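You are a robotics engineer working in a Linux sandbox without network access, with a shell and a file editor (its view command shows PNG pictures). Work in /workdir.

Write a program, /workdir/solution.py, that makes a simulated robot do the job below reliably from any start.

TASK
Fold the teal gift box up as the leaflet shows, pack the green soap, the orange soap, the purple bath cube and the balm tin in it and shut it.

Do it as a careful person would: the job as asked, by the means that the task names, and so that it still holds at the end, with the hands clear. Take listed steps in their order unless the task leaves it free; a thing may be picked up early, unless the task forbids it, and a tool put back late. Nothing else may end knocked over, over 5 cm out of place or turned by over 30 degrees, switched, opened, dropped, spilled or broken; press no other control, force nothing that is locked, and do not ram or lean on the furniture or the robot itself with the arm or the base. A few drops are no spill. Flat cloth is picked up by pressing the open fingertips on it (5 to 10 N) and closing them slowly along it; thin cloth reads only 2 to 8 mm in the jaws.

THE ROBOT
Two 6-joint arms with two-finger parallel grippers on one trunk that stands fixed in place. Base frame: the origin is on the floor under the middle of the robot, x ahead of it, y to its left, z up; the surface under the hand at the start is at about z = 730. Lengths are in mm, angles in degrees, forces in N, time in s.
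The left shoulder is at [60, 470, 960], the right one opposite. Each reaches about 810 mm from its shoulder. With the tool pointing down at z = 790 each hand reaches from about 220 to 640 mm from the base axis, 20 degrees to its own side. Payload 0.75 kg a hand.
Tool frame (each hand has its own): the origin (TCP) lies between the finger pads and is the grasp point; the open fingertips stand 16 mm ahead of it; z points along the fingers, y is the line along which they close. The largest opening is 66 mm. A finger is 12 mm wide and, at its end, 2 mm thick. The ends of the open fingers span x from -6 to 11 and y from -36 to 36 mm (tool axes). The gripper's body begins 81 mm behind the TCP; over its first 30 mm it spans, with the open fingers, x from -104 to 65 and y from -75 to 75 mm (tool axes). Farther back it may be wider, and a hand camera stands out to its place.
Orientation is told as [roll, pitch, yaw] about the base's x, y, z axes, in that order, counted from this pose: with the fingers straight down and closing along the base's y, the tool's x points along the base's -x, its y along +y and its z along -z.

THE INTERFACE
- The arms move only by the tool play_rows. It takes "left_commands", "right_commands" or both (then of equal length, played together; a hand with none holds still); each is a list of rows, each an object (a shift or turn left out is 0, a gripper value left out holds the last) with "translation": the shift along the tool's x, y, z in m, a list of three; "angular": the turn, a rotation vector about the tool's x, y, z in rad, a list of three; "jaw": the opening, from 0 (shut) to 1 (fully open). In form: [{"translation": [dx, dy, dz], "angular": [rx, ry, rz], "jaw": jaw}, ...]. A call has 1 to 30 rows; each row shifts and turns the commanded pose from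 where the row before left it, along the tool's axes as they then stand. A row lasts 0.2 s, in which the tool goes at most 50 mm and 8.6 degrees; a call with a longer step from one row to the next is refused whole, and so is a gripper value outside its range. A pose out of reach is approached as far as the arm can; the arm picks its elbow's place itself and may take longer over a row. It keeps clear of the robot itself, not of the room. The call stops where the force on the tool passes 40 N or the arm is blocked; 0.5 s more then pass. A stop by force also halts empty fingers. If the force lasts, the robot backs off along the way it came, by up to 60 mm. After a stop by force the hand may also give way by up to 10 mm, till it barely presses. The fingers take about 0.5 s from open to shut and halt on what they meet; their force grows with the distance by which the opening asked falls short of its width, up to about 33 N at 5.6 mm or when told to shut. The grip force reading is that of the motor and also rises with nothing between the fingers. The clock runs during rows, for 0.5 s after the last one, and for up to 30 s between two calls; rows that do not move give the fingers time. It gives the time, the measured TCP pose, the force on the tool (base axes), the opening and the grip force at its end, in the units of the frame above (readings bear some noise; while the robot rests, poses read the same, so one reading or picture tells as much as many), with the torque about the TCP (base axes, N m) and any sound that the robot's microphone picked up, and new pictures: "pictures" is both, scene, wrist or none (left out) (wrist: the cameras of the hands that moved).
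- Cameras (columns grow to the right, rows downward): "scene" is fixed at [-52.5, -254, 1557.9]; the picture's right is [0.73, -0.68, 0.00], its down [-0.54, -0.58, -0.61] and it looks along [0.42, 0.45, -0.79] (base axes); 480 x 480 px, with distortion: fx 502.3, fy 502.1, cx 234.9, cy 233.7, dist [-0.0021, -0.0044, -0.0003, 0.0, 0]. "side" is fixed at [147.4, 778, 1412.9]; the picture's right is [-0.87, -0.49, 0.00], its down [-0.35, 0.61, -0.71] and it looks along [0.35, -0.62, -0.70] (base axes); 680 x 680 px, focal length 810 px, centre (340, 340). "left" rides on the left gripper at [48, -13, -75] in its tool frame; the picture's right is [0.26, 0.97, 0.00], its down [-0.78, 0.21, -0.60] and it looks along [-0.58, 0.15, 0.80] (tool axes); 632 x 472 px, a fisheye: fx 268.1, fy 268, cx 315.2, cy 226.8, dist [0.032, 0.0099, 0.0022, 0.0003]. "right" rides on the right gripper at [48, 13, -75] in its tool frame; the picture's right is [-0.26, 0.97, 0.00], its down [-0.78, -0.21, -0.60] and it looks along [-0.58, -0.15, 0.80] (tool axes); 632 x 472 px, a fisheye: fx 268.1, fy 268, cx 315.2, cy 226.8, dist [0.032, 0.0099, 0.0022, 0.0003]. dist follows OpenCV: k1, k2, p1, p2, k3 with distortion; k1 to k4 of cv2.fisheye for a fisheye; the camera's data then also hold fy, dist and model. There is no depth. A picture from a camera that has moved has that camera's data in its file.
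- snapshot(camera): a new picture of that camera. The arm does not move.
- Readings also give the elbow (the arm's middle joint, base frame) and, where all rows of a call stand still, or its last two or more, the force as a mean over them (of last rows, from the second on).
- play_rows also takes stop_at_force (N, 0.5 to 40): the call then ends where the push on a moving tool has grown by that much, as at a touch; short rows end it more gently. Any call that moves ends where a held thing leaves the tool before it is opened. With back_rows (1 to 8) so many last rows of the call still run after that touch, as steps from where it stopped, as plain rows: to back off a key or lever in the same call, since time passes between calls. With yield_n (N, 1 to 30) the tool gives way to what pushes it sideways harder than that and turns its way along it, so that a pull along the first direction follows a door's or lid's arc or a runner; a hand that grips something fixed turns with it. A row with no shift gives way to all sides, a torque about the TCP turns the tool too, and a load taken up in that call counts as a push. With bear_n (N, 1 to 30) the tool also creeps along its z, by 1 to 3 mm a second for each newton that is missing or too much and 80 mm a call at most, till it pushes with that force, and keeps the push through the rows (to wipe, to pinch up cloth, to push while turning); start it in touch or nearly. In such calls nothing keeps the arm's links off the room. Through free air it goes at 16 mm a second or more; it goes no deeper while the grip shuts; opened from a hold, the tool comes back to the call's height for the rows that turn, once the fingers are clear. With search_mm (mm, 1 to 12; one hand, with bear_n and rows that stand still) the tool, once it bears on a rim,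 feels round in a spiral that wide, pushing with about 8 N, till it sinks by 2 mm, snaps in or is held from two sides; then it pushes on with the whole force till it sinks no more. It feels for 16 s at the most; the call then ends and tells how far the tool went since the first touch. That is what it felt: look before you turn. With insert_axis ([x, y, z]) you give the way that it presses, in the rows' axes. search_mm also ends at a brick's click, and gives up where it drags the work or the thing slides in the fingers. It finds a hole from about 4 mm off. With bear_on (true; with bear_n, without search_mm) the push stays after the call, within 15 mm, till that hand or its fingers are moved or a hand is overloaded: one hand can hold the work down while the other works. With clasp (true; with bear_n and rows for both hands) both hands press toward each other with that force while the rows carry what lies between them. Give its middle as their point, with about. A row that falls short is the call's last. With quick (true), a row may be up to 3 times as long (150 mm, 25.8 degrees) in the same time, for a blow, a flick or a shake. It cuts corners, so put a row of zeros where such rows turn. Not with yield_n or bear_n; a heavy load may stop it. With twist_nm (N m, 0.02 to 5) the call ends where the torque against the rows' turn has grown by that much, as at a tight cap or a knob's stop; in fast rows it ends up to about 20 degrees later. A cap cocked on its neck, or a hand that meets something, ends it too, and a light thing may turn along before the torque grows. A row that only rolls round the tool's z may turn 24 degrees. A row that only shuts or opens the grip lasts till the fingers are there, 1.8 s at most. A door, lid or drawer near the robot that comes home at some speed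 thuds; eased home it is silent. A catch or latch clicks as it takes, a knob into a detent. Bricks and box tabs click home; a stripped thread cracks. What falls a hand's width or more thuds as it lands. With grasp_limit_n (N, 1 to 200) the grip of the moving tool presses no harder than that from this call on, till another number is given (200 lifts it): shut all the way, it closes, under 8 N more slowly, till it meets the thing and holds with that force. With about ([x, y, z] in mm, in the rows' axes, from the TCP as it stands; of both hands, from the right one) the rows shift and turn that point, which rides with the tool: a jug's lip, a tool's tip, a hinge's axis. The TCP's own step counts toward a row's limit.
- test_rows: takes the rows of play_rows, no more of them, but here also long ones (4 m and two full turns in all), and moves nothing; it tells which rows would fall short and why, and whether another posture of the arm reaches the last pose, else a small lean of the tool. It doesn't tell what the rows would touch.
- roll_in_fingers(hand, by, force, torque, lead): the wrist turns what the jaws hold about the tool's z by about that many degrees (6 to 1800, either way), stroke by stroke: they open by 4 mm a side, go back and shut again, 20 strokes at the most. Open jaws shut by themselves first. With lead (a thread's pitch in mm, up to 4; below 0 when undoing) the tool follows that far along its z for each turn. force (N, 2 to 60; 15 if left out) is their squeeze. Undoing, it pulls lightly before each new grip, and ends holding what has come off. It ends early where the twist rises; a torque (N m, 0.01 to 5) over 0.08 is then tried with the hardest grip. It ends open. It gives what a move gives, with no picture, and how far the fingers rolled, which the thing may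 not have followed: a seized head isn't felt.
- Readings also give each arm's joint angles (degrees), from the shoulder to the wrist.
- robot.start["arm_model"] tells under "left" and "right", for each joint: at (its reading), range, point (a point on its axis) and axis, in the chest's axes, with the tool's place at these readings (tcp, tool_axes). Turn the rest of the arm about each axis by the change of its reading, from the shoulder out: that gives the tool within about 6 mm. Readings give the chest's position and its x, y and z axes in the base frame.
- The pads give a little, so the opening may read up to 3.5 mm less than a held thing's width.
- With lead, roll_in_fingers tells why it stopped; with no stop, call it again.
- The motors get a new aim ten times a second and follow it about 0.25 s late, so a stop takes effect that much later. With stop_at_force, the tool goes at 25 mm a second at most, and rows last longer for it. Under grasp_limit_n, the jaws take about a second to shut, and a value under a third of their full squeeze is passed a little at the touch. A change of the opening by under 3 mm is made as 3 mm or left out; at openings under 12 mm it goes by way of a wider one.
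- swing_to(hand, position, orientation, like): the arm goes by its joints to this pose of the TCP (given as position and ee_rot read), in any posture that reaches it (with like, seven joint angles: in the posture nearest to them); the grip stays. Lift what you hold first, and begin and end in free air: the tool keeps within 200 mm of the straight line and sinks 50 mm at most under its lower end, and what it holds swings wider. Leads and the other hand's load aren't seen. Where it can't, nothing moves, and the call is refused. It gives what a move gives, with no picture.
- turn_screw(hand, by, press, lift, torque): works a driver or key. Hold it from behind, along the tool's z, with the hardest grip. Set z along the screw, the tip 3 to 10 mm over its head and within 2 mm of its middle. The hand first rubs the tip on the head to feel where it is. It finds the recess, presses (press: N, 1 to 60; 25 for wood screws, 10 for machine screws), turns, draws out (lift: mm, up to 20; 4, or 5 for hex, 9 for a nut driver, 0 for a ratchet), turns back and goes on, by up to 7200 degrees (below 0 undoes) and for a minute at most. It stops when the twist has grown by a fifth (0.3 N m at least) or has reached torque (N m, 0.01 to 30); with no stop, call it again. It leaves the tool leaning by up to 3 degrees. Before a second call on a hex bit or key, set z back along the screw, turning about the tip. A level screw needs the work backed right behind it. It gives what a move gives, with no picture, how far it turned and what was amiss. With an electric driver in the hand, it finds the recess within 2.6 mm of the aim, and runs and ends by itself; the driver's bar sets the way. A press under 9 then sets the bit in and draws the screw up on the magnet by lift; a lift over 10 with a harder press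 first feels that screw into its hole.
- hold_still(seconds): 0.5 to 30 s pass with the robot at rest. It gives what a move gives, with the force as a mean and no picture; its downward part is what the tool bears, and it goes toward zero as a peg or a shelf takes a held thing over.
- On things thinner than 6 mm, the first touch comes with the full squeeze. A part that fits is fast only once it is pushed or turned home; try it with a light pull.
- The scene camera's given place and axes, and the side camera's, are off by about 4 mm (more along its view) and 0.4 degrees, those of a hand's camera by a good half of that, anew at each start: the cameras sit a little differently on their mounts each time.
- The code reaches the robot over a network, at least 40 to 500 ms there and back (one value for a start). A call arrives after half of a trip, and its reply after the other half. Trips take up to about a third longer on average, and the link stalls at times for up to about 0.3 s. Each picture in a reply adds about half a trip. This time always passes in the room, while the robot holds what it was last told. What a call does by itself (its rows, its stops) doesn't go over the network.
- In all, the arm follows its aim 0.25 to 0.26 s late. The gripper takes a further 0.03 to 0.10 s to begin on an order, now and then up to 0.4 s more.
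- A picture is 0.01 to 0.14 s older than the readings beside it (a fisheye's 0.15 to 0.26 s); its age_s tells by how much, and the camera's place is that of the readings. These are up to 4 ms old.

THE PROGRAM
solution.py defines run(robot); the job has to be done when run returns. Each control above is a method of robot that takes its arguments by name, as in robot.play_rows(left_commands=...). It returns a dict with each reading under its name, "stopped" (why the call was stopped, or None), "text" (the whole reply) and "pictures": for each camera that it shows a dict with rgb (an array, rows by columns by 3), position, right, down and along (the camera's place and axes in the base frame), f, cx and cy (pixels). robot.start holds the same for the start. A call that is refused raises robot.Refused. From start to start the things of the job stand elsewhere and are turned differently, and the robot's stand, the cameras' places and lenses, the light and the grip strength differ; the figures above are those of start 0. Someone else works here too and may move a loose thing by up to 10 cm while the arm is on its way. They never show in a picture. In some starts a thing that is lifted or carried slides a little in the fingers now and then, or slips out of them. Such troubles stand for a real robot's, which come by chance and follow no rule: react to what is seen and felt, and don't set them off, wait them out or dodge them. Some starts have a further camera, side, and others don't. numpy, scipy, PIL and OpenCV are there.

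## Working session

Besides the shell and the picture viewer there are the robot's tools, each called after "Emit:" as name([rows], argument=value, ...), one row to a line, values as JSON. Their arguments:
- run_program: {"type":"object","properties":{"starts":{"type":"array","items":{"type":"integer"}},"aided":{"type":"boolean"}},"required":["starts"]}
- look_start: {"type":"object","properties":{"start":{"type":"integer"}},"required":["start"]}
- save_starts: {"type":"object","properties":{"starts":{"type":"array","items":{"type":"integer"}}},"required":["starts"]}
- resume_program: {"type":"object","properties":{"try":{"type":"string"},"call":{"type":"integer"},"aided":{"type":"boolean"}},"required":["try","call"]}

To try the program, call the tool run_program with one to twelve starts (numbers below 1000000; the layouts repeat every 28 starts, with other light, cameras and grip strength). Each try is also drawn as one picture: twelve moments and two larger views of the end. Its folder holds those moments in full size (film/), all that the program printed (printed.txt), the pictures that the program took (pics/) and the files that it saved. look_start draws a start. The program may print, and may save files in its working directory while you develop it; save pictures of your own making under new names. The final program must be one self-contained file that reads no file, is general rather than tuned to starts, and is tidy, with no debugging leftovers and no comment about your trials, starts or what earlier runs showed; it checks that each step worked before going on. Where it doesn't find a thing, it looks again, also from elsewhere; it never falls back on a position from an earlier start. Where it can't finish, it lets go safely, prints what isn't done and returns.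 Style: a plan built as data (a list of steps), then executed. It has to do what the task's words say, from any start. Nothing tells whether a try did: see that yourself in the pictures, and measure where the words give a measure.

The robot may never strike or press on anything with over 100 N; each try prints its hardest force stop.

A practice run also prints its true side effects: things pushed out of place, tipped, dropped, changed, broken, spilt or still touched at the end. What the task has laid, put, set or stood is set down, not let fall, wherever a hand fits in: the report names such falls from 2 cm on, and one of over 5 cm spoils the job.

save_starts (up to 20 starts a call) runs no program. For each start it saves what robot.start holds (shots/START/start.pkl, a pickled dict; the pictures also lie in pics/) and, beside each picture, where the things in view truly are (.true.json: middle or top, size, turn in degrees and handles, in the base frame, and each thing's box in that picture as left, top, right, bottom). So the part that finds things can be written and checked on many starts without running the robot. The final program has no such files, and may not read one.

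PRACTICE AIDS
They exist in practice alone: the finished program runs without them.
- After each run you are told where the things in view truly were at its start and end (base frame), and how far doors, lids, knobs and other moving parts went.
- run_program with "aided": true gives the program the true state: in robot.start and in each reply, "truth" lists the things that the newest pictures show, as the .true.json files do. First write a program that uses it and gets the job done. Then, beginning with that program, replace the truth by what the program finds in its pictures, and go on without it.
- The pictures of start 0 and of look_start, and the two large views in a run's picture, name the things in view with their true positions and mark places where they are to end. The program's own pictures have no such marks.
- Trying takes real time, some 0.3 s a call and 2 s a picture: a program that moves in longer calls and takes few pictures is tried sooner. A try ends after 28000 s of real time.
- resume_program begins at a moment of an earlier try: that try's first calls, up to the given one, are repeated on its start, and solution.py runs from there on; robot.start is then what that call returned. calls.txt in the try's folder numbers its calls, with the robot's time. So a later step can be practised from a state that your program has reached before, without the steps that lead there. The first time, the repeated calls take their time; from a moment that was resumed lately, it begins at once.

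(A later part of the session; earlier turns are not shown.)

```bash
cd /workdir; cat src/d_world.py src/f_survey.py src/z_plan.py
```

```text
BOX, ANGLES = slice(0, 3), slice(3, 17)
ARM = {"left": slice(17, 34), "right": slice(34, 51)}
FOUND = 0.55  # Share of the box's edges that a picture has to confirm.
ARM_SPREAD = vec(0.8, 0.8, 1, 3, 3, 3, 2, 2, 2, 0.2, 0.2, 0.8, 0.8, 0.8, 0.25, 0.25, 0.25)


def screws(axes, points):
    """Velocity fields of turns by one degree."""
    return np.radians(np.hstack([axes, np.cross(points, axes)]))


SLIDES = np.hstack([np.zeros((3, 3)), np.eye(3)])


def lying(x, y, yaw):
    return shift(x, y, TABLE + CARD / 2) @ turn(Z, yaw)


class World:
    """A Kalman filter over the box's place, its creases and the errors of the arms' readings.

    An arm's error consists of six joint offsets, a shift and a tilt of its foot, and a passing rest.
    """

    def __init__(self, chains):
        self.chains = chains
        self.looks = dict.fromkeys(HANDS, 0)
        self.x = np.zeros(51)
        self.cov = np.diag(np.r_[15, 15, 3, np.full(14, 0.2), ARM_SPREAD, ARM_SPREAD] ** 2)

    def box(self):
        return lying(*self.x[BOX])

    def put(self, pose, mm, degrees):
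        """Takes it that the box has been moved to about this pose."""
        self.x[BOX] = *pose[:2, 3], np.degrees(np.arctan2(pose[1, 0], pose[0, 0]))
        self.loosen(mm, degrees)

    def panels(self):
        return placed_panels(self.box(), self.x[ANGLES])

    def angle(self, panel):
        return self.x[2 + INDEX[panel]]

    def spread(self, panel):
        return np.sqrt(np.diag(self.cov))[2 + INDEX[panel]]

    def crease(self, panel):
        return self.panels()[PARENT[INDEX[panel]]] @ CREASE[INDEX[panel]]

    def gap(self, points):
        """How near points come to the card."""
        poses = self.panels()
        local = (points - poses[:, None, :3, 3]) @ poses[:, :3, :3]
        outside = (local[..., :2] @ BOUNDS[:, :, :2].transpose(0, 2, 1) + BOUNDS[:, None, :, 2]).max(2)
        return np.hypot(outside.clip(0), local[..., 2]).min()

    def expect(self, panel, angle, spread):
        i = 2 + INDEX[panel]
        self.cov[i, :] = self.cov[:, i] = 0
        self.x[i], self.cov[i, i] = angle, spread ** 2

    def doubt(self, degrees, *panels):
        for panel in panels:
            self.cov[2 + INDEX[panel], 2 + INDEX[panel]] += degrees ** 2

    def loosen(self, mm, degrees):
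        self.cov[BOX, BOX] += np.diag([mm, mm, degrees]) ** 2

    def arm_moved(self, hand, degrees):
        keep = np.exp(-degrees / 40)
        rest = slice(ARM[hand].start + 11, ARM[hand].stop)
        self.x[rest] *= keep
        self.cov[rest, :] *= keep
        self.cov[:, rest] *= keep
        self.cov[rest, rest] += np.diag(ARM_SPREAD[11:] ** 2) * (1 - keep ** 2)

    def foot(self, hand):
        error = self.x[ARM[hand]]
        return shift(*error[6:9]) @ turn((*error[9:11], 0), about=self.chains[hand].shoulder)

    def tip(self, hand, q):
        """Where the fingertips truly are at these joint readings."""
        error = self.x[ARM[hand]]
        return displaced(self.foot(hand) @ self.chains[hand].forward(q + error[:6])[0], error[11:14], error[14:])

    def joints(self, hand, pose, q=None):
        error = self.x[ARM[hand]]
        plain = inverse(self.foot(hand)) @ displaced(pose, -error[11:14], -error[14:])
        q, miss = self.chains[hand].solve(plain, None if q is None else q + error[:6])
        return q - error[:6], miss

    def slopes(self, hand, q, points, owners, gradient):
        """How each edge point's offset in the picture changes with the state."""
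        poses = self.panels()
        creases = np.array([poses[PARENT[i]] @ CREASE[i] for i in range(1, len(NAMES))])
        tip, joints, axes = self.chains[hand].forward(q)
        wrench = np.hstack([np.cross(points, gradient), gradient])
        slopes = np.zeros((len(points), len(self.x)))
        slopes[:, BOX] = wrench @ np.vstack([SLIDES[:2], screws(Z, poses[0, :3, 3])]).T
        slopes[:, ANGLES] = wrench @ screws(creases[:, :3, 0], creases[:, :3, 3]).T * CARRIED[owners]
        slopes[:, ARM[hand]] = -wrench @ np.vstack([screws(axes, joints), SLIDES, screws(np.eye(3)[:2], joints[1]),
                                                    SLIDES, screws(np.eye(3), tip[:3, 3])]).T
        return slopes

    def edges(self, camera):
        """Outline points on the faces turned to the camera, with their directions and outward normals."""
        poses = self.panels()
        points, axes = edge_points(poses), poses[EDGE_OWNERS, :3, :3]
        outward, face = np.einsum("nij,nj->ni", axes, EDGE_NORMALS), axes[:, :, 2]
        points += face * (CARD / 2 * np.sign(((camera[:3, 3] - points) * face).sum(1)))[:, None]
        return points, np.cross(face, outward), outward

    def outline(self, picture, camera):
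        """The edge points in view: their numbers, pixels and normals, and whether no card lies behind them."""
        points, along, outward = self.edges(camera)
        poses, axes, eye = self.panels(), camera[:3, :3], camera[:3, 3]
        local = (points - eye) @ axes
        k = np.flatnonzero(picture.shows(local))
        pixels, normal = across(picture, local[k], along[k] @ axes, outward[k] @ axes)
        inside, on, near, far = (cast(poses, eye, picture.rays(pixels + off * normal) @ axes.T) for off in (-3, 0, 3, 6))
        distance, behind = norm(local[k]), np.minimum(near, far).min(0)
        faced = inside.argmin(0) == EDGE_OWNERS[k]
        keep = (on.min(0) > distance - 4) & np.isfinite(inside.min(0)) & (np.isinf(behind) | faced & (behind > distance + 8))
        return k[keep], pixels[keep], normal[keep], np.isinf(behind[keep])

    def match(self, picture, camera, span):
        """Edge points that the picture shows within span pixels, their places there, and how many it should show."""
        k, pixels, normal, free = self.outline(picture, camera)
        if not len(k):
            return k, pixels, normal, 0
        offsets = np.arange(-span - 3, span + 3.01, 0.5)
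        track = pixels[:, None] + offsets[:, None] * normal[:, None]
        card, cyan = sample(picture.card, track), sample(picture.cyan, track)
        i = np.arange(6, len(offsets) - 6)
        fall = (cyan[:, i - 2] - cyan[:, i + 2]) / (np.maximum(cyan[:, i - 2], cyan[:, i + 2]).clip(0) + 15)
        inside, outside = card[:, i - 6] + card[:, i - 4], card[:, i + 6] + card[:, i + 4]
        strength = np.where(free[:, None], fall * (outside < -0.8), np.abs(fall) * (np.abs(outside) > 0.3) * (span < 9))
        score = np.where((inside > 0.8) & (strength > 0.16), np.abs(cyan[:, i - 1] - cyan[:, i + 1]), 0)
        score = score * np.exp(-0.5 * (offsets[i] / (span + 1)) ** 2)
        best, found = score.argmax(1) + 6, score.max(1) > 1
        target = pixels + normal * (offsets[best] + 0.5 * step_place(cyan, best, 3))[:, None]
        hidden = (card[:, np.abs(offsets) <= 3] == 0).any(1)
        return k[found], target[found], normal[found], int((found | ~hidden).sum())

    def search_place(self, picture, camera, spread):
        """Moves the box to where the outline of its well-known panels fits the picture best."""
        k, _, normal, free = self.outline(picture, camera)
        known = ~(CARRIED & (np.sqrt(np.diag(self.cov))[ANGLES] > 5)).any(1)[EDGE_OWNERS[k]] & free
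        if known.sum() < 20:
            return
        stride = 1 + known.sum() // 150
        points, normal = self.edges(camera)[0][k[known]][::stride], normal[known][::stride]
        grid = np.stack(np.meshgrid(*[np.linspace(-2.8, 2.8, count) for count in (19, 19, 11)]), -1).reshape(-1, 3)
        moves = grid * spread
        reach = 3 + 0.35 * spread[0] * picture.focus[0] / np.median(norm(points - camera[:3, 3]))
        arms = (points[:, :2] - self.x[:2]) @ (1, 1j)
        flat = arms * np.exp(1j * np.radians(moves[:, 2:])) + ((moves[:, :2] + self.x[:2]) @ (1, 1j))[:, None]
        pixels = picture.pixels(apply(inverse(camera), np.stack(np.broadcast_arrays(flat.real, flat.imag, points[:, 2]), -1)))
        blurred = cv2.GaussianBlur(picture.card, (0, 0), reach / 2)
        score = (sample(blurred, pixels - reach * normal) - sample(blurred, pixels + reach * normal)).mean(1)
        self.x[BOX] += moves[(score - 0.012 * norm(grid) ** 2).argmax()]

    def search_angle(self, picture, camera, panel):
        """Turns a panel to the angle at which its edges and its area fit the picture best."""
        i, mean, spread = 2 + INDEX[panel], self.angle(panel), self.spread(panel)
        angles = np.arange(max(-12, mean - 3 * spread), min(135, mean + 3 * spread), 3.0)
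        pixels = np.stack(np.meshgrid(*[np.arange(4, size, 7) for size in picture.card.shape[::-1]]), -1).reshape(-1, 2)
        card, rays = picture.card[pixels[:, 1], pixels[:, 0]], picture.rays(pixels) @ camera[:3, :3].T
        moved = CARRIED[:, INDEX[panel] - 1]
        bare = (card != 0) & np.isinf(cast(self.panels(), camera[:3, 3], rays, ~moved)).all(0)
        scores = []
        for angle in angles:
            self.x[i] = angle
            k, _, _, due = self.match(picture, camera, 3)
            covered = np.isfinite(cast(self.panels(), camera[:3, 3], rays[bare], moved)).any(0)
            scores.append(2 * len(k) - due + 0.25 * card[bare][covered].sum() - 2 * ((angle - mean) / spread) ** 2)
        self.x[i] = angles[np.argmax(scores)]

    def refine(self, hand, q, mount, picture, prior, spans):
        """Fits the whole state to the picture's edges; gives its covariance and the numbers of fitting and due points."""
        knowledge = np.linalg.inv(self.cov)
        for span in spans:
            k, target, normal, due = self.match(picture, self.tip(hand, q) @ mount, span)
            if len(k) < 12:
                return self.cov, 0, due
            for _ in range(2):
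                camera = self.tip(hand, q) @ mount
                points = self.edges(camera)[0][k]
                miss, *moved = (((picture.pixels(apply(inverse(camera), points + 0.05 * way)) - target) * normal).sum(1)
                                for way in (0 * X, X, Y, Z))
                slopes = self.slopes(hand, q, points, EDGE_OWNERS[k], (np.array(moved) - miss).T / 0.05)
                weight = 0.2 / (max(0.7, span / 4) ** 2 + miss ** 2)
                total = knowledge + slopes.T @ (slopes * weight[:, None])
                self.x = self.x - np.linalg.solve(total, slopes.T @ (weight * miss) + knowledge @ (self.x - prior))
        return np.linalg.inv(total), int((np.abs(miss) < 1.5).sum()), due

    def observe(self, hand, q, mount, picture):
        """Takes in a hand camera's picture, if the box is found in it; gives the share of its edges that fit."""
        prior, camera = self.x.copy(), self.tip(hand, q) @ mount
        rough = self.looks[hand] < 3
        spread = np.sqrt(np.diag(self.cov)[BOX] + rough * vec(12, 12, 3) ** 2)
        if spread[:2].max() > 2.5:
            self.search_place(picture, camera, np.maximum(spread, (spread[:2].max(), spread[:2].max(), 1)))
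        unsure = [panel for panel in NAMES[1:] if self.spread(panel) > 5]
        for panel in unsure + unsure[:-1]:
            self.search_angle(picture, camera, panel)
        spans = (30, 20, 12, 6, 3, 3) if rough or spread[0] > 14 else (12, 7, 4, 3, 3)
        cov, fitting, due = self.refine(hand, q, mount, picture, prior, spans)
        share = fitting / max(due, 30)
        if share < FOUND:
            self.x = prior
        else:
            self.cov = cov
            self.looks[hand] += 1
        return share
CELL = 4.0
GRID = np.stack(np.meshgrid(np.arange(100, 760, CELL), np.arange(-560, 760, CELL), indexing="ij"), -1)
ITEM_HEIGHT, BOARD = 18.0, 8.0
# Length and width of each thing to be packed.
ITEMS = {"green soap": (50, 33), "orange soap": (50, 33), "purple bath cube": (36, 36), "balm tin": (37, 37)}


def from_above(view, image, z, grid=GRID):
    """An image of a view (a picture and its camera's pose), laid out on a level grid; 0 outside the picture."""
    picture, camera = view
    local = apply(inverse(camera), np.dstack([grid, np.full(grid.shape[:2], z)]))
    return sample(image, picture.pixels(local)) * picture.shows(local)


def find_blank(views):
    """Place and turn of the flat blank, and how much of its outline was seen."""
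    card = np.clip(sum(from_above(view, view[0].card, TABLE) for view in views), -1, 1).astype(np.float32)
    best = (0.0, None)
    for yaw in range(-180, 180, 3):
        inside = np.zeros((151, 151), np.uint8)
        for *_, outline in PANELS.values():
            corners = np.array(outline) @ turn(Z, yaw)[:2, :2].T / CELL + 75
            cv2.fillConvexPoly(inside, corners[:, ::-1].round().astype(np.int32), 1)
        near = cv2.dilate(inside, np.ones((15, 15), np.uint8))
        score = cv2.filter2D(card, -1, (2.0 * inside - near) / near.sum(), borderType=cv2.BORDER_CONSTANT)
        if score.max() > best[0]:
            best = (score.max(), vec(*GRID.reshape(-1, 2)[score.argmax()], yaw))
    return best


def likeness(picture, item):
    """How much each pixel has of an item's colour."""
    smooth = cv2.GaussianBlur(picture.rgb, (0, 0), 0.8)
    red, green, blue = np.moveaxis(smooth / (smooth.sum(2, keepdims=True) + 30), 2, 0)
    colour = {
        "green soap": (green - np.maximum(red, blue) + 0.01) / 0.09,
        "orange soap": np.minimum(red - green - 0.06, 2 * (green - blue)) / 0.12 * (smooth[..., 0] > 70),
        "purple bath cube": np.minimum(blue - green - 0.01, 5 * (red - green + 0.02)) / 0.09,
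        "balm tin": (red - green - 3 * np.maximum(green - blue, 0) - 0.05) / 0.15,
    }[item]
    return np.clip(colour, 0, 1).astype(np.float32)


def find_item(views, item):
    """The likeliest place of an item within the arms' reach, and how clearly it stands out there."""
    total = 0
    for view in views:
        colour = from_above(view, likeness(view[0], item), TABLE + BOARD + ITEM_HEIGHT / 2)
        contrast = cv2.GaussianBlur(colour, (0, 0), 3.0) - cv2.GaussianBlur(colour, (0, 0), 8.0)
        total = total + contrast - 0.5 * cv2.GaussianBlur(colour, (0, 0), 14.0)
    total = total * (GRID[..., 0] > 200) * (norm(GRID) < 700)
    return total.max(), GRID.reshape(-1, 2)[total.argmax()]


def map_clearance(views, box, items):
    """For each cell, the distance to the nearest thing that stands on the table."""
    distance = norm(GRID - box[:2, 3])
    bare, odd = np.zeros(GRID.shape[:2], bool), np.zeros(GRID.shape[:2], bool)
    for view in views:
        rgb = cv2.GaussianBlur(view[0].rgb, (0, 0), 1.0)
        warmth = from_above(view, (rgb[..., 0] - rgb[..., 2]) / (rgb[..., 0] + rgb[..., 2] + 10), TABLE)
        card = from_above(view, view[0].card, TABLE)
        ring = (card < -0.9) & (distance < 280)
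        if ring.sum() > 200:
            wood = np.median(warmth[ring])
            usual = (warmth > 0.4 * wood) & (warmth < wood + 0.22)
            bare |= (card < -0.9) & usual | (card > 0.9) & (distance < 300)
            odd |= (card < -0.9) & ~usual
    blocked = (odd & ~bare & (GRID[..., 0] > 330)).astype(np.uint8)
    blocked = cv2.morphologyEx(blocked, cv2.MORPH_OPEN, np.ones((5, 5), np.uint8))
    for place in items:
        blocked[norm(GRID - place) < 62] = 1
    blocked[GRID[..., 0] < 110] = 1
    return CELL * (cv2.distanceTransform(1 - blocked, cv2.DIST_L2, 5) - cv2.distanceTransform(blocked, cv2.DIST_L2, 5))
def at_least(angle, *panels):
    return lambda rig: all(rig.world.angle(panel) >= angle for panel in panels)


def build_plan():
    """The steps in their order: what each is, its stroke with arguments, its check, and how many strokes it may take."""
    ears, last_ear = ("right back ear", "right front ear", "left back ear"), ("left front ear",)
    return [
        ("find the blank", survey, (), lambda rig: rig.clearance is not None, 2),
        ("lift a side", lift_a_side, (), lambda rig: max(map(rig.world.angle, SIDES)) >= LIFTED, 8),
        *((f"stand up the {side}", stand_up, (side, 86, "sides"), at_least(81, side), 9) for side in SIDES),
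        ("turn in three ears", turn_ears, (ears, -55), at_least(76, *ears), 4),
        ("turn in the last ear", turn_ears, (last_ear, 74), at_least(76, *last_ear), 4),
        ("roll the front wall over and lock it", fold_front, (), lambda rig: rig.clicks and rig.world.angle("wall top") > 80, 14),
        *((f"stand up the {wing}", stand_up, (wing, 91, "wings"), at_least(86.5, wing), 10)
          for wing in ("right lid wing", "left lid wing")),
        ("stand up the lid flap", stand_up, ("lid flap", 55, "wings"), at_least(43, "lid flap"), 8),
        ("raise the back wall", raise_back, (), at_least(25, "back wall"), 3),
        *((f"pack the {item}", pack, (item,), lambda rig, item=item: item in rig.packed, 7) for item in SLOTS),
        ("shut the lid", shut_lid, (), at_least(82, "lid", "back wall"), 4),
    ]


def let_go(rig):
    """Opens any jaws that are down at the work and lifts them clear."""
    for hand, arm in rig.arms.items():
        if rig.tip(hand)[2, 3] < TABLE + 160:
            arm.forget()
            rig.stay(hand, jaw=min(OPEN, arm.width + 18), hold=2, grasp_limit_n=200)
            rig.withdraw(hand, 25, 160)


def carry_out(rig, name, stroke, arguments, done, tries):
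    """Repeats a step's stroke until its check holds; tells whether it does."""
    for _ in range(tries):
        if done(rig):
            return True
        try:
            stroke(rig, *arguments)
        except (Failed, rig.robot.Refused) as trouble:
            print(f"{name}: {trouble}")
            rig.troubled = True
            let_go(rig)
            if rig.clearance is not None:
                rig.world.loosen(8, 3)
                park(rig, RIGHT)
                inspect(rig, 30, 200)
    return done(rig)


def execute(rig, plan):
    for number, step in enumerate(plan):
        try:
            finished = carry_out(rig, *step)
        except (Failed, rig.robot.Refused) as trouble:
            print(f"{step[0]}: {trouble}")
            finished = False
        if not finished:
            let_go(rig)
            print("Not done:", "; ".join(name for name, *_ in plan[number:]))
            return
    print("The box is folded, packed and shut.")


def run(robot):
    execute(Rig(robot), build_plan())
```

```bash
cd /workdir; cat src/e_motion.py
```

```text
OPEN = 66.0
# Degrees by which each joint trails its command, turning backward and forward.
LEADS = np.array([[-0.1, -1.25, -0.55, -0.2, -0.15, -0.25], [0.25, 0.7, 0.2, 0.25, 0.45, 0.25]])
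STIFFNESS = vec(2.4, 4.6, 4.0, 0.7, 1.1, 0.3)  # N m per degree

# Points of the gripper's rail and of its camera parts; below PLATFORM_TOP they keep beyond PLATFORM_EDGE.
BULK = np.array([(x, y, -h) for spans in (((-36, 28), (-77, 77), (92, 128)), ((-124, -36), (-25, 25), (110, 160)),
                                          ((20, 63), (-29, 29), (82, 112)))
                 for x, y, h in product(*(np.linspace(a, b, (b - a) // 12 + 2) for a, b in spans))])
PLATFORM_EDGE, PLATFORM_TOP = 186.0, 842.0


def hand_points(width):
    """Points of the gripper and along its fingers' edges, without their tips."""
    return np.vstack([BULK, [(x, sign * (width / 2 + y), -h) for h in range(14, 68, 3) for sign in (1, -1)
                             for x in (-4.8 - 0.35 * h, 4.8 + 0.21 * h) for y in (0, 2.7 + 0.4 * h)]])


class Failed(Exception):
    """A step could not be done."""


class Arm:
    """One arm's readings and the command that it was last given."""

    def __init__(self, name, start):
        self.name = name
        self.chain = Chain(start["arm_model"][name], vec(*start["chest position"]))
        self.read(start)
        self.forget()
        self.leads, self.trim = LEADS.copy(), np.zeros(6)
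        self.mount = self.given_mount = inverse(self.reading) @ Picture(start["pictures"][name]).pose
        self.mount_matches = 30

    def read(self, reply):
        def value(key):
            return np.array(reply[f"{self.name}_{key}"], float)

        tool = shift(*value("position"))
        tool[:3, :3] = Rotation.from_euler("xyz", value("ee_rot"), degrees=True).as_matrix()
        self.reading = tool @ DOWN @ TIP
        self.q = self.chain.solve(self.reading, value("joint angles")[JOINTS])[0]
        self.width, self.grip, self.force = float(value("width")), float(value("grip_force")), value("contact_force")

    def forget(self):
        """After a stop the robot goes on from where the arm is."""
        self.command, self.aim, self.way = self.reading, self.q.copy(), np.zeros(6)
        self.push, self.finger, self.jaw = np.zeros(3), 0.0, None

    def row(self, q, jaw, push, finger):
        """The row that brings the joints to q, leading each by its friction and by its share of the push."""
        self.way = np.clip(self.way + (q - self.aim) / 0.08, -1, 1)
        self.aim, self.finger = q, finger
        self.push = self.push + (push - self.push) * min(1.0, 9.0 / (norm(push - self.push) + 1e-9))
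        tip, points, axes = self.chain.forward(q)
        torque = np.cross(axes, apply(tip, Y * finger) - points) @ self.push / 1000
        way = self.way.copy()
        way[1] = max(way[1], min(0.0, -1 - self.push[2] / 5))
        lead = self.leads.mean(0) + way * (self.leads[1] - self.leads[0]) / 2
        wanted = self.chain.forward(q + lead + self.trim + torque / STIFFNESS)[0] @ inverse(TIP)
        last = self.command @ inverse(TIP)
        move, spin = difference(last, wanted)
        share = min(1.0, 49.0 / (norm(move) + 1e-9), 8.5 / (norm(spin) + 1e-9))
        self.command = displaced(last, share * move, share * spin) @ TIP
        row = {"translation": list(share * move @ last[:3, :3] / 1000),
               "angular": list(np.radians(share * spin @ last[:3, :3]))}
        if jaw is not None and jaw != self.jaw:
            row["jaw"], self.jaw = float(np.clip(jaw / OPEN, 0, 1)), jaw
        return row

    def learn(self):
        """Refines the leads from where the arm has come to rest in free air."""
        error = np.clip(self.aim - self.q + self.trim, -0.6, 0.6)
        self.leads += 0.3 * error * [self.way < -0.9, self.way > 0.9]
        self.leads = np.clip(self.leads, LEADS - 0.7, LEADS + 0.7)


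class Rig:
    """The robot with what is known about the room."""

    def __init__(self, robot):
        self.robot = robot
        self.arms = {hand: Arm(hand, robot.start) for hand in HANDS}
        self.world = World({hand: arm.chain for hand, arm in self.arms.items()})
        self.fixed_cameras = [name for name in robot.start["pictures"] if name not in HANDS]
        self.clearance, self.clicks, self.troubled = None, 0, False
        self.packed, self.handed_over = set(), None
        for hand in HANDS:
            self.check_mount(hand, Picture(robot.start["pictures"][hand]))

    def check_mount(self, hand, picture):
        arm = self.arms[hand]
        if arm.width > OPEN - 1 and arm.mount_matches < 44:
            mount, matches = fit_mount(picture, arm.given_mount, arm.width)
            if matches > arm.mount_matches:
                arm.mount, arm.mount_matches = mount, matches

    def tip(self, hand):
        return self.world.tip(hand, self.arms[hand].q)

    def goal(self, hand):
        return self.world.tip(hand, self.arms[hand].aim)

    def call(self, control, **arguments):
        reply = getattr(self.robot, control)(**arguments)
        self.clicks += str(reply.get("heard")).count("click")
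        if control != "snapshot":
            for hand, arm in self.arms.items():
                before = arm.q
                arm.read(reply)
                self.world.arm_moved(hand, norm(arm.q - before))
        return reply

    def play(self, hand, postures, jaw=None, hold=0, push=(0, 0, 0), finger=0.0, **options):
        """Runs through joint postures; tells whether the run came to its end.

        The push is a force that the tips are to exert, at the place finger along their closing line.
        A run that is stopped while it pushes on purpose, or because card left the jaws, is taken up again.
        """
        arm, push = self.arms[hand], vec(*push)
        jaws = list(jaw) if np.ndim(jaw) else [jaw] * len(postures)
        rows = list(zip(postures, jaws))
        rows += rows[-1:] * hold
        stops = 0
        while rows:
            commands = [arm.row(q, opening, push, finger) for q, opening in rows[:30]]
            reply = self.call("play_rows", **{hand + "_commands": commands}, **options)
            if any("out of reach" in key for key in reply):
                arm.forget()
                return False
            if not reply["stopped"]:
                rows = rows[30:]
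                continue
            stops += 1
            emptied = "left the tool" in reply["stopped"]
            self.recover(hand)
            if stops > 3 or not (emptied or push.any()) or "stop_at_force" in options:
                return False
            row = re.search(r"row (\d+)", reply["stopped"])
            rows = rows[max(0, min(int(row[1]), len(rows)) - 2) if row else 0:]
            push = push if emptied else 0.6 * push
        return True

    def recover(self, hand):
        """A stop ends all commands, so a hand that was holding the work down takes that up again."""
        for name, arm in self.arms.items():
            aim, push, finger = arm.aim, arm.push, arm.finger
            arm.forget()
            if name != hand and push.any():
                self.call("play_rows", **{name + "_commands": [arm.row(aim, None, push, finger) for _ in range(3)]})

    def release(self, hand, opening):
        """Opens the jaws where they stand, and makes sure of it."""
        for _ in range(3):
            self.stay(hand, jaw=opening, hold=1, grasp_limit_n=200)
            if self.arms[hand].width > opening - 4:
                return
            self.arms[hand].jaw = None
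        raise Failed(f"the {hand} jaws don't open")

    def reach(self, hand, poses, q=None):
        """Joint postures along poses, as far as the arm can take them."""
        found = []
        for pose in poses:
            q, miss = self.world.joints(hand, pose, q)
            bulk = apply(pose, BULK)
            cramped = ((bulk[:, 0] < PLATFORM_EDGE) & (bulk[:, 2] < PLATFORM_TOP)).any()
            if miss > 0.5 or cramped or self.arms[hand].chain.margin(q) < 1.2:
                break
            found.append(q)
        return found

    def postures(self, hand, poses, q=None):
        found = self.reach(hand, poses, q)
        if len(found) < len(poses):
            raise Failed(f"a pose is out of the {hand} arm's reach")
        return found

    def effort(self, hand, poses, spare=0.0):
        """How awkward it is to go to the first of these poses and through the rest; infinite if it can't be done."""
        arm, found = self.arms[hand], self.reach(hand, poses)
        if len(found) < len(poses) or min(map(arm.chain.margin, found)) < spare:
            return np.inf
        tight = max(0.0, 9 - min(map(arm.chain.margin, found)))
        return np.abs(np.diff(found, axis=0)).sum() + 0.1 * np.abs(found[0] - arm.aim).sum() + 15 * tight

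    def easiest(self, hand, options, poses):
        """Of options, each with its own cost, the one whose poses suit the arm best."""
        efforts = {option: cost + self.effort(hand, poses(option)) for option, cost in options.items()}
        if not np.isfinite(min(efforts.values())):
            raise Failed(f"the work is out of the {hand} arm's reach")
        return min(efforts, key=efforts.get)

    def follow(self, hand, poses, **options):
        """Runs through poses; fails if the arm is stopped on its way."""
        if not self.play(hand, self.postures(hand, poses, self.arms[hand].aim), **options):
            raise Failed(f"the {hand} arm was stopped")

    def move(self, hand, pose, step=30.0, swing=6.0, **options):
        self.follow(hand, line(self.goal(hand), pose, step, swing), **options)

    def stay(self, hand, hold=2, **options):
        self.play(hand, [self.arms[hand].aim], hold=hold, **options)

    def wait(self, seconds):
        self.call("hold_still", seconds=seconds)

    def sweep(self, hand, start, end):
        """Joint postures straight from one to another, spaced to fit the rows' limits."""
        chain = self.arms[hand].chain
        count = int(np.abs(end - start).max() / 8) + 1
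        while True:
            postures = [start + (end - start) * k / count for k in range(count + 1)]
            poses = [chain.forward(q)[0] for q in postures]
            if all(norm(move) < 42 and norm(spin) < 8 for move, spin in map(difference, poses, poses[1:])):
                return postures[1:]
            count += 1 + count // 10

    def lifted(self, hand, q, level):
        """The posture q, with the fingertips raised to a level if they are below it."""
        pose = self.world.tip(hand, q)
        return (self.reach(hand, [shift(z=level - pose[2, 3]) @ pose], q) or [q])[0] if pose[2, 3] < level else q

    def travel(self, hand, pose, height=100.0, jaw=None):
        """Goes up to a height over the table, across to a place above the pose and down to it."""
        arm, here = self.arms[hand], self.goal(hand)
        rise, fall = (line(end, shift(z=max(0, TABLE + height - end[2, 3])) @ end) for end in (here, pose))
        rise = self.reach(hand, rise, arm.aim) or [arm.aim]
        last = self.postures(hand, [pose])
        fall = last + self.reach(hand, fall, last[0])
        level = min(self.world.tip(hand, q)[2, 3] for q in (rise[-1], fall[-1]))
        postures = rise + [self.lifted(hand, q, level) for q in self.sweep(hand, rise[-1], fall[-1])] + fall[::-1]
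        arm.trim = np.zeros(6)
        if not self.play(hand, postures, jaw=[None] * len(rise) + [jaw] * (len(postures) - len(rise)), hold=1):
            raise Failed(f"the {hand} arm was stopped on its way")

    def withdraw(self, hand, back=0.0, height=120.0):
        """Eases off, draws the fingers back along themselves and lifts them, as far as the arm can."""
        here = self.goal(hand)
        out = shift(z=3) @ here @ shift(z=-back)
        poses = line(here, shift(z=3) @ here, 1.5) + line(shift(z=3) @ here, out, 15)
        poses += line(out, shift(z=max(0, TABLE + height - out[2, 3])) @ out)
        self.play(hand, self.reach(hand, poses, self.arms[hand].aim))

    def picture(self, hand):
        """A picture from the hand once it has come to rest; the picture's place renews the readings."""
        arm = self.arms[hand]
        time.sleep(0.3)
        picture = Picture(self.call("snapshot", camera=hand)["pictures"][hand])
        arm.reading = picture.pose @ inverse(arm.given_mount)
        arm.q = arm.chain.solve(arm.reading, arm.q)[0]
        if not arm.push.any() and arm.grip < 2:
            arm.learn()
        self.check_mount(hand, picture)
        picture.hide_fingers(arm.mount, arm.width)
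        return picture

    def fixed_views(self):
        pictures = [Picture(self.call("snapshot", camera=name)["pictures"][name]) for name in self.fixed_cameras]
        return [(picture, picture.pose) for picture in pictures]

    def view(self, hand):
        """A picture from the hand, with the camera's true pose."""
        picture = self.picture(hand)
        return picture, self.tip(hand) @ self.arms[hand].mount

    def look(self, hand):
        """Measures the box from where the hand is; gives the view, or None if the box isn't found in it."""
        arm, picture = self.arms[hand], self.picture(hand)
        share = self.world.observe(hand, arm.q, arm.mount, picture)
        return (picture, self.tip(hand) @ arm.mount) if share >= FOUND else None

    def settle(self, hand, target, within=2.0, look=False):
        """Brings the tips to target(), which is worked out anew after a look."""
        arm = self.arms[hand]
        for attempt in range(4):
            self.move(hand, target(), step=10, hold=2)
            if look and attempt == 0:
                self.look(hand)
            move, spin = difference(self.tip(hand), target())
            if norm(move) < within and norm(spin) < 0.6 * within:
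                return
            arm.trim = np.clip(arm.trim + 0.6 * (arm.aim - arm.q), -0.6, 0.6)
        if norm(move) > within + 5:
            raise Failed(f"the {hand} hand is held off its place")
```

```bash
cd /workdir; cat src/g_handling.py src/i_packing.py
```

```text
PARKED = {LEFT: tool(330, 430, 930), RIGHT: tool(310, -290, 930)}
SIDES = ("right side", "left side")
LEANS = {(flip, pitch): 14 * abs(pitch) for flip in (0, 180) for pitch in (0, 13, -13, 20, -20)}

# Where the box's middle has to lie for each kind of work: the best place, the ranges of x and y,
# and points in the box's frame where a hand needs room on the table.
STATIONS = {
    "sides": ((422, 235), (400, 448), (170, 340), [(165, 0), (-165, 0)]),
    "ears": ((352, 210), (335, 402), (185, 280), [(-55, -185), (74, -185)]),
    "front": ((342, 198), (325, 358), (175, 218), [(-50, -165), (0, -165)]),
    "wings": ((425, 175), (400, 465), (110, 260), [(160, 186), (0, 292)]),
    "packing": ((340, 115), (324, 362), (100, 190), [(-70, -70)]),
}


def over(y, z, flip, pitch=0.0, roll=0.0, opening=0.0):
    """In a crease's frame: jaws that close across the crease, the inner finger's tip at y and z."""
    return shift(0, y, z) @ turn(X, roll) @ shift(y=opening / 2) @ turn(Y, pitch) @ turn(Z, flip) @ DOWN


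def park(rig, hand, height=130.0):
    if norm(rig.goal(hand)[:3, 3] - PARKED[hand][:3, 3]) > 30:
        rig.travel(hand, PARKED[hand], height, jaw=OPEN)


def hover(rig, hand, point, height, yaw=0.0, lean=0.0):
    """Takes the hand's camera to a height over a point, or as near to it as the arm can."""
    shoulder = rig.arms[hand].chain.shoulder[:2]
    for nearer in np.arange(0, 0.6, 0.04):
        place = point + nearer * (shoulder + (330, 0) - point)
        pose = shift(*place, TABLE + height) @ turn(Z, yaw) @ tool(48, 0, 0, 0, 0, lean)
        if rig.reach(hand, [pose]):
            return rig.travel(hand, pose, height, jaw=OPEN)
    raise Failed(f"the {hand} camera can't be taken there")


def inspect(rig, y=0.0, height=165.0):
    """Measures the box from above; where it isn't found, looks again from higher up and searches more widely."""
    world = rig.world
    for higher, yaw, mm, degrees in ((0, 0, 0, 0), (40, 25, 14, 5), (80, -25, 35, 10), (80, 60, 35, 15)):
        world.loosen(mm, degrees)
        world.doubt(mm / 2, *(panel for panel in NAMES[1:] if world.spread(panel) > 2))
        hover(rig, LEFT, apply(world.box(), (0, y, 0))[:2], height + higher, yaw)
        view = rig.look(LEFT)
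        if view:
            return view
    raise Failed("the box isn't found")


def approach(rig, hand, pose, jaw, height=100.0):
    """Takes the hand to pose() and looks from there; a box that isn't as expected is searched for first."""
    rig.world.loosen(1.5, 0.5)
    rig.travel(hand, pose(), height, jaw)
    if not rig.look(hand) and hand == LEFT and not rig.arms[RIGHT].push.any():
        rig.world.loosen(6, 2)
        inspect(rig, height=max(165.0, height))
        rig.travel(hand, pose(), height, jaw)
        rig.look(hand)


def hold(rig, hand, place, press, above=42.0, height=100.0):
    """Holds the box down with the shut fingertips at a place in its frame."""
    world = rig.world
    approach(rig, hand, lambda: world.box() @ shift(z=above) @ place, OPEN, height)
    rig.stay(hand, jaw=0, hold=0, grasp_limit_n=200)
    rig.settle(hand, lambda: world.box() @ shift(z=8) @ place)
    rig.move(hand, world.box() @ place, step=4, push=-press * Z, hold=2)


def grip_card(rig, hand, force=200):
    rig.stay(hand, jaw=0, hold=0 if force > 30 else 3, grasp_limit_n=force)
    if rig.arms[hand].width > 5:
        raise Failed("the jaws didn't shut on the card")


def pinch(rig, panel, flip, pitch=0.0):
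    """Straddles a raised panel, scoops it upright and grips it; gives the grip's pose in the crease's frame."""
    world, length = rig.world, LENGTH[panel]

    def straddle():
        """The panel's free edge, the fingertips' height, and the inner fingertip's place and the opening."""
        _, out, top = polar(length, max(world.angle(panel), 12))
        low = max(3.0, top - 21 + 1.5 * (54 - length) / 2)
        foot = out * low / top
        opening = np.clip(abs(out - foot) + 14, 24, OPEN)
        return top, low, (out + foot - opening) / 2, opening

    def above():
        top, _, inner, opening = straddle()
        return world.crease(panel) @ over(inner, top + 25, flip, pitch, 0, opening)

    def around():
        _, low, inner, opening = straddle()
        return world.crease(panel) @ over(inner, low, flip, pitch, 0, opening)

    approach(rig, LEFT, above, straddle()[3])
    rig.move(LEFT, above(), jaw=straddle()[3], grasp_limit_n=200)
    rig.settle(LEFT, around, look=world.angle(panel) < 60)
    crease, angle, depth = world.crease(panel), max(world.angle(panel), 12), straddle()[0] - straddle()[1]
    poses, jaws = [], []
    for a in [angle] * 2 + list(steps(angle, 85, 6)) if angle < 80 else []:
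        _, out, top = polar(length, a)
        gap = depth * cos(a) / sin(a)
        poses.append(crease @ over(out - gap, top - depth, flip, pitch, 0, gap))
        jaws.append(max(0.0, gap - 3))
    grip = over(0, length - depth, flip, pitch)
    rig.follow(LEFT, poses + [crease @ grip] * 2, jaw=jaws + [0, 0])
    grip_card(rig, LEFT)
    return grip


def on_table(points, places):
    """Points of the box's frame as complex numbers, with the box at each of the places."""
    return (points[:, :2] @ (1, 1j)) * np.exp(1j * np.radians(places[..., 2:])) + (places[..., :2] @ (1, 1j))[..., None]


def crowding(rig, points, places):
    """By how many mm points of the box's frame come too near to other things, with the box at each of the places."""
    flat = on_table(points, places)
    cells = (np.stack([flat.real, flat.imag], -1) - GRID[0, 0]) / CELL
    room = sample(rig.clearance, cells[..., ::-1].clip(0, vec(*rig.clearance.shape[::-1]) - 1))
    room = np.where(points[:, 2] > 10, np.minimum(room, flat.real - 170), room)
    return np.maximum(0, 14 - room.min(-1))


def footprint(rig):
    return edge_points(placed_panels(np.eye(4), rig.world.x[ANGLES]))[::6]


def better_place(rig, station):
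    """Where the box should be moved for a kind of work, or None if it lies well enough."""
    best, xs, ys, needed = STATIONS[station]
    points = np.vstack([footprint(rig), [(x, y, 0) for x, y in needed]])
    places = np.array([(x, y, 0) for x in np.linspace(xs[0] + 12, xs[1] - 10, 4) for y in np.arange(ys[0] + 10, ys[1] - 5, 5)])
    crowded = crowding(rig, points, places)
    choice = (6 * crowded + norm(places[:, :2] - best)).argmin()
    now = rig.world.x[BOX]
    inside = xs[0] < now[0] < xs[1] and ys[0] < now[1] < ys[1] and abs(wrap(now[2])) < 6
    near = norm(now[:2] - places[choice, :2]) < 14 or not (station == "packing" or rig.troubled)
    return None if inside and near and crowding(rig, points, now[None])[0] < crowded[choice] + 9 else places[choice]


def strain(rig, points):
    """By how many mm points on the table, as complex numbers, lie beyond where the left hand works with ease."""
    distance = abs(points - rig.arms[LEFT].chain.shoulder[:2] @ (1, 1j))
    return np.maximum.reduce([distance - 565, 270 - distance, 262 - points.real]).clip(0)


def free_way(rig, goal, handle):
    """Poses that take the box to a place past the other things, with its point handle well within the arm's reach."""
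    start, middle = rig.world.x[BOX], 48j
    share, ways, detours = np.linspace(0, 1, 41), [], []
    first, last = (place[0] + 1j * place[1] + middle * np.exp(1j * np.radians(place[2])) for place in (start, goal))
    spin = wrap(goal[2] - start[2])
    for spin in [spin] + [spin - 360 * np.sign(spin)] * int(abs(spin) > 140):
        for timing in ((0, 1), (0.3, 1), (0, 0.7), (0.3, 0.7)):
            yaw = start[2] + np.interp(share, timing, (0, spin))
            for bow in (x + 1j * y for x in range(-120, 121, 20) for y in range(-120, 121, 30)):
                centre = first + (last - first) * share + bow * np.minimum(1, 1.3 * sin(180 * share))
                centre = centre - middle * np.exp(1j * np.radians(yaw))
                ways.append(np.stack([centre.real, centre.imag, yaw], 1))
                detours.append(abs(bow) + 10 * (timing != (0, 1)))
    ways = np.array(ways)
    crowded = crowding(rig, footprint(rig), ways[:, ::2])
    strained = strain(rig, on_table(handle[None], ways)).max((1, 2))
    way = ways[(crowded.max(1) + 2 * crowded.mean(1) + strained + 0.03 * np.array(detours)).argmin()]
    progress = np.r_[0, np.cumsum(norm(np.diff(way, axis=0) * (1, 1, 3)) + 1e-6)]
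    return [lying(*(np.interp(done, progress, part) for part in way.T)) for done in steps(0, progress[-1], 12)]


def carry(rig, goal):
    """Takes the box by a raised side and slides it toward a place."""
    world = rig.world
    side = SIDES[0] if world.angle(SIDES[0]) > 60 else max(SIDES, key=world.angle)
    crease, before = CREASE[INDEX[side]], world.angle(side)
    way = [world.box()] + free_way(rig, goal, crease[:3, 3])

    def merit(lean):
        poses = [way[0] @ crease @ over(40 * cos(before), 3, *lean)] + [pose @ crease @ over(0, 33, *lean) for pose in way]
        found = rig.reach(LEFT, poses)
        return len(found) - 0.01 * LEANS[lean] + 0.03 * min([*map(rig.arms[LEFT].chain.margin, found), 20])

    grip = crease @ pinch(rig, side, *max(LEANS, key=merit))
    way = [shift(z=1.5) @ pose @ grip for pose in free_way(rig, goal, crease[:3, 3])]
    rig.play(LEFT, rig.reach(LEFT, way, rig.arms[LEFT].aim), hold=1)
    world.put(rig.tip(LEFT) @ inverse(grip), 7, 3)
    world.expect(side, max(before, 48), 8 if before < 70 else 2)
    rig.release(LEFT, OPEN if before < 70 else 26)
    rig.withdraw(LEFT)


def make_room(rig, station, y=0.0):
    """Brings the box to where a kind of work can be done, unless it is there."""
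    for _ in range(4):
        goal, rig.troubled = better_place(rig, station), False
        if goal is None:
            return
        carry(rig, goal)
        inspect(rig, y)
    raise Failed("the box doesn't stay where it is put")


def slide(rig, move):
    """Drags the flat blank along with the fingertips pressed on it."""
    world, place = rig.world, tool(0, 45, CARD / 2, -rig.world.x[2])
    hold(rig, LEFT, place, 9)
    rig.move(LEFT, shift(*move) @ rig.goal(LEFT), step=12, push=-9 * Z, hold=1)
    world.put(rig.tip(LEFT) @ inverse(place), 9, 3)
    rig.withdraw(LEFT)


def survey(rig):
    """Finds the blank, learns the left arm's errors from it and maps what else stands on the table."""
    world = rig.world
    for hand in HANDS:
        park(rig, hand, 200)
    views = rig.fixed_views()
    seen, place = find_blank(views)
    if seen < 0.6:
        hover(rig, LEFT, vec(400, 220), 270)
        seen, place = find_blank(views + [rig.view(LEFT)])
    if seen < 0.5:
        raise Failed("the blank isn't found")
    world.put(lying(*place), 0, 0)
    items = [find_item(views, item)[1] for item in ITEMS]
    for offset, height, yaw, lean in (((0, 40), 170, 0, 0), ((-20, 0), 120, 80, 15), ((20, 90), 120, -80, -15)):
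        hover(rig, LEFT, apply(world.box(), (*offset, 0))[:2], height, yaw, lean)
        views.append(rig.look(LEFT) or inspect(rig))
    rig.clearance = map_clearance(views, world.box(), items)


def acquaint_right(rig):
    """Learns the right arm's errors from a few looks at the box."""
    park(rig, LEFT)
    for place in (tool(0, -260, 170, 90, -10, -20), tool(-60, -250, 120, 45, -10, -25), tool(-40, -220, 100, 0, -15, -25)):
        rig.travel(RIGHT, rig.world.box() @ place, 150, jaw=OPEN)
        rig.look(RIGHT)
# Where each item goes in the box, in the order of packing. One that the hand which takes it can't bring there
# is set down in the last slot, which both hands reach, and is moved on from there.
SLOTS = {"balm tin": (31, 32), "purple bath cube": (-31, 32), "orange soap": (31, -19), "green soap": (-31, -19)}
HANDOVER = SLOTS["green soap"]


def rim(item):
    """Points round an item's top face and their outward normals, as complex numbers."""
    length, width = ITEMS[item]
    if item == "balm tin":
        normals = np.exp(2j * np.pi * np.arange(24) / 24)
        return normals * width / 2, normals
    shares = np.linspace(-0.8, 0.8, 6)
    points = np.r_[length / 2 + 0.5j * width * shares, length / 2 * shares + 0.5j * width]
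    normals = np.repeat([1, 1j], 6)
    return np.r_[points, -points], np.r_[normals, -normals]


def fit_item(views, item, near, floor, reach=30):
    """Place and turn of an item near a point, from its colour and the edges of its top, and how well it fits."""
    half, (points, normals) = reach + 45, rim(item)
    grid = near + np.stack(np.meshgrid(*[np.arange(-half, half + 1.0)] * 2), -1)
    colours, slopes = [], []
    for view in views:
        colours.append(cv2.GaussianBlur(from_above(view, likeness(view[0], item), floor + ITEM_HEIGHT * 0.6, grid), (0, 0), 2))
        rgb = np.dstack([from_above(view, np.log(view[0].rgb[..., k] + 20), floor + ITEM_HEIGHT, grid) for k in range(3)])
        rgb = cv2.GaussianBlur(rgb, (0, 0), 1.0)
        slopes.append(np.dstack([cv2.Sobel(rgb, -1, 1, 0), cv2.Sobel(rgb, -1, 0, 1)]) / 8)
    colour, moves, best = np.mean(colours, 0), np.arange(-reach, reach + 1), (-1.0, None)

    def shifted(image, point):
        return image[np.ix_(half + round(point.imag) + moves, half + round(point.real) + moves)]

    for yaw in range(0, 1 if item == "balm tin" else 180, 3):
        score = 0
        for point, normal in zip(points * np.exp(1j * np.radians(yaw)), normals * np.exp(1j * np.radians(yaw))):
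            score = score + shifted(colour, 0.65 * point) - shifted(colour, point + 7 * normal)
            for slope in slopes:
                part = shifted(slope, point)
                score = score + np.tanh(norm(part[..., :3] * normal.real + part[..., 3:] * normal.imag) / 0.12) / len(slopes)
        if score.max() / len(points) > best[0]:
            row, column = np.unravel_index(score.argmax(), score.shape)
            best = (score.max() / len(points), vec(near[0] + moves[column], near[1] + moves[row], yaw))
    return best


def item_grip(turned, lean, behind):
    """In an item's frame, on its underside: jaws that lean about their closing line, away from where they grip."""
    along = -np.copysign(behind, lean) - 8 * sin(lean)
    return turn(Z, turned) @ shift(along, 0, 2 + 4.8 * sin(abs(lean))) @ turn(Y, lean) @ DOWN


def resting(place, floor):
    return shift(*place[:2], TABLE + floor) @ turn(Z, place[2])


def in_box(rig, place):
    return (np.abs(apply(inverse(rig.world.box()), (*place[:2], 0))[:2]) < (88, 56)).all()


def awkwardness(rig, hand, pose, opening):
    """The cost of coming down to a pose from above; infinite where the hand would meet the box or the table's things."""
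    points = apply(pose, hand_points(opening))
    gap = rig.world.gap(points)
    if gap < 2.5 or points[:len(BULK), 2].min() < TABLE + 34:
        return np.inf
    return 25 * max(0, 8 - gap) + rig.effort(hand, [shift(z=66) @ pose, shift(z=-8) @ pose], 3.5)


def plan_transfer(rig, item, place):
    """The hand, its grip on an item at a place, the width that it holds, and the slot and the grip there."""
    length, width = ITEMS[item]
    boxed, best = in_box(rig, place), (np.inf,)
    slots = {SLOTS[item]: 0} if boxed else {HANDOVER: 220, SLOTS[item]: 0}
    for slot, lean, hand, side in product(slots, np.arange(0.5, 38, 3), HANDS, (1, -1)):
        for turned in range(0, 360, 30 if item == "balm tin" else 90):
            held, behind = (length, 0) if turned % 180 else (width, (length - width) / 2)
            cost = slots[slot] + 6 * lean + 10 * (held - width)
            if cost < best[0]:
                grip = item_grip(turned, side * lean, behind)
                cost += awkwardness(rig, hand, resting(place, CARD if boxed else BOARD) @ grip, held + 14)
            if cost < best[0]:
                setting = item_grip(-90 * side, side * lean, behind)
                cost += awkwardness(rig, hand, rig.world.box() @ shift(*slot, CARD / 2) @ setting, held + 11)
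            if cost < best[0]:
                best = (cost, hand, grip, held, slot, setting)
    if len(best) == 1:
        raise Failed(f"neither arm can take the {item} to the box")
    return best[1:]


def locate(rig, item):
    """Finds an item, from the fixed cameras and from the right hand."""
    views = rig.fixed_views()
    clear, point = find_item(views, item)
    for spot in (point if clear > 0.12 else vec(400, -120), vec(380, -250), vec(360, 40)):
        hover(rig, RIGHT, spot + (-70, 0), 170)
        views.append(rig.view(RIGHT))
        _, point = find_item(views, item)
        fit, place = fit_item(views[-1:], item, point, TABLE + (CARD if in_box(rig, point) else BOARD))
        if fit > 0.75:
            return place
    raise Failed(f"the {item} isn't found")


def take(rig, hand, item, place, grip, held):
    """Looks at an item from close by, feels for what it lies on and grips it."""
    floor = CARD if in_box(rig, place) else BOARD
    rig.travel(hand, resting(place, 66) @ grip, 100 if hand == RIGHT else 220, jaw=OPEN)
    fit, found = fit_item([rig.view(hand)], item, place[:2], TABLE + floor, 14)
    if fit < 0.75:
        raise Failed(f"the {item} isn't where it was")
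    period = {"balm tin": 1, "purple bath cube": 90}.get(item, 180)
    found[2] = place[2] + (found[2] - place[2] + period / 2) % period - period / 2
    rig.move(hand, resting(found, 50) @ grip, jaw=held + 14, grasp_limit_n=200)
    rig.settle(hand, lambda: resting(found, floor + 22) @ grip, 1.5)
    rig.move(hand, resting(found, 0 if floor == BOARD else floor) @ grip, step=4, hold=2)
    felt = (rig.tip(hand) - resting(found, -2) @ grip)[2, 3]
    if felt > 15:
        raise Failed(f"a finger has landed on the {item}")
    if floor == BOARD and felt > 5:
        rig.move(hand, resting(found, BOARD) @ grip, hold=1)
    rig.stay(hand, jaw=0, hold=5, grasp_limit_n=10)
    if abs(rig.arms[hand].width + 1 - held) > 4.5:
        raise Failed(f"the {item} isn't in the jaws")


def pack(rig, item):
    """Takes an item, sets it down in the box and looks where it lies there."""
    world, place = rig.world, rig.handed_over
    rig.handed_over = None
    if place is None:
        park(rig, LEFT, 220)
        place = locate(rig, item)
    hand, grip, held, slot, setting = plan_transfer(rig, item, place)
    park(rig, *((RIGHT,) if hand == LEFT else (LEFT, 220)))
    take(rig, hand, item, place, grip, held)

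    def at(height):
        return world.box() @ shift(*slot, CARD / 2 + height) @ setting

    rig.travel(hand, at(66), 72)
    if rig.arms[hand].width < held - 8:
        raise Failed(f"the {item} has slipped out")
    rig.settle(hand, lambda: at(24))
    rig.move(hand, at(-1), step=4, hold=2)
    rig.release(hand, held + 11)
    rig.move(hand, at(66), step=15)
    rig.release(hand, OPEN)
    world.loosen(3, 1)
    fit, found = fit_item([rig.look(hand) or rig.view(hand)], item, at(0)[:2, 3], TABLE + CARD, 22)
    if fit > 0.6 and norm(apply(world.box(), (*SLOTS[item], 0))[:2] - found[:2]) < 16:
        rig.packed.add(item)
    elif fit > 0.6:
        rig.handed_over = found
```

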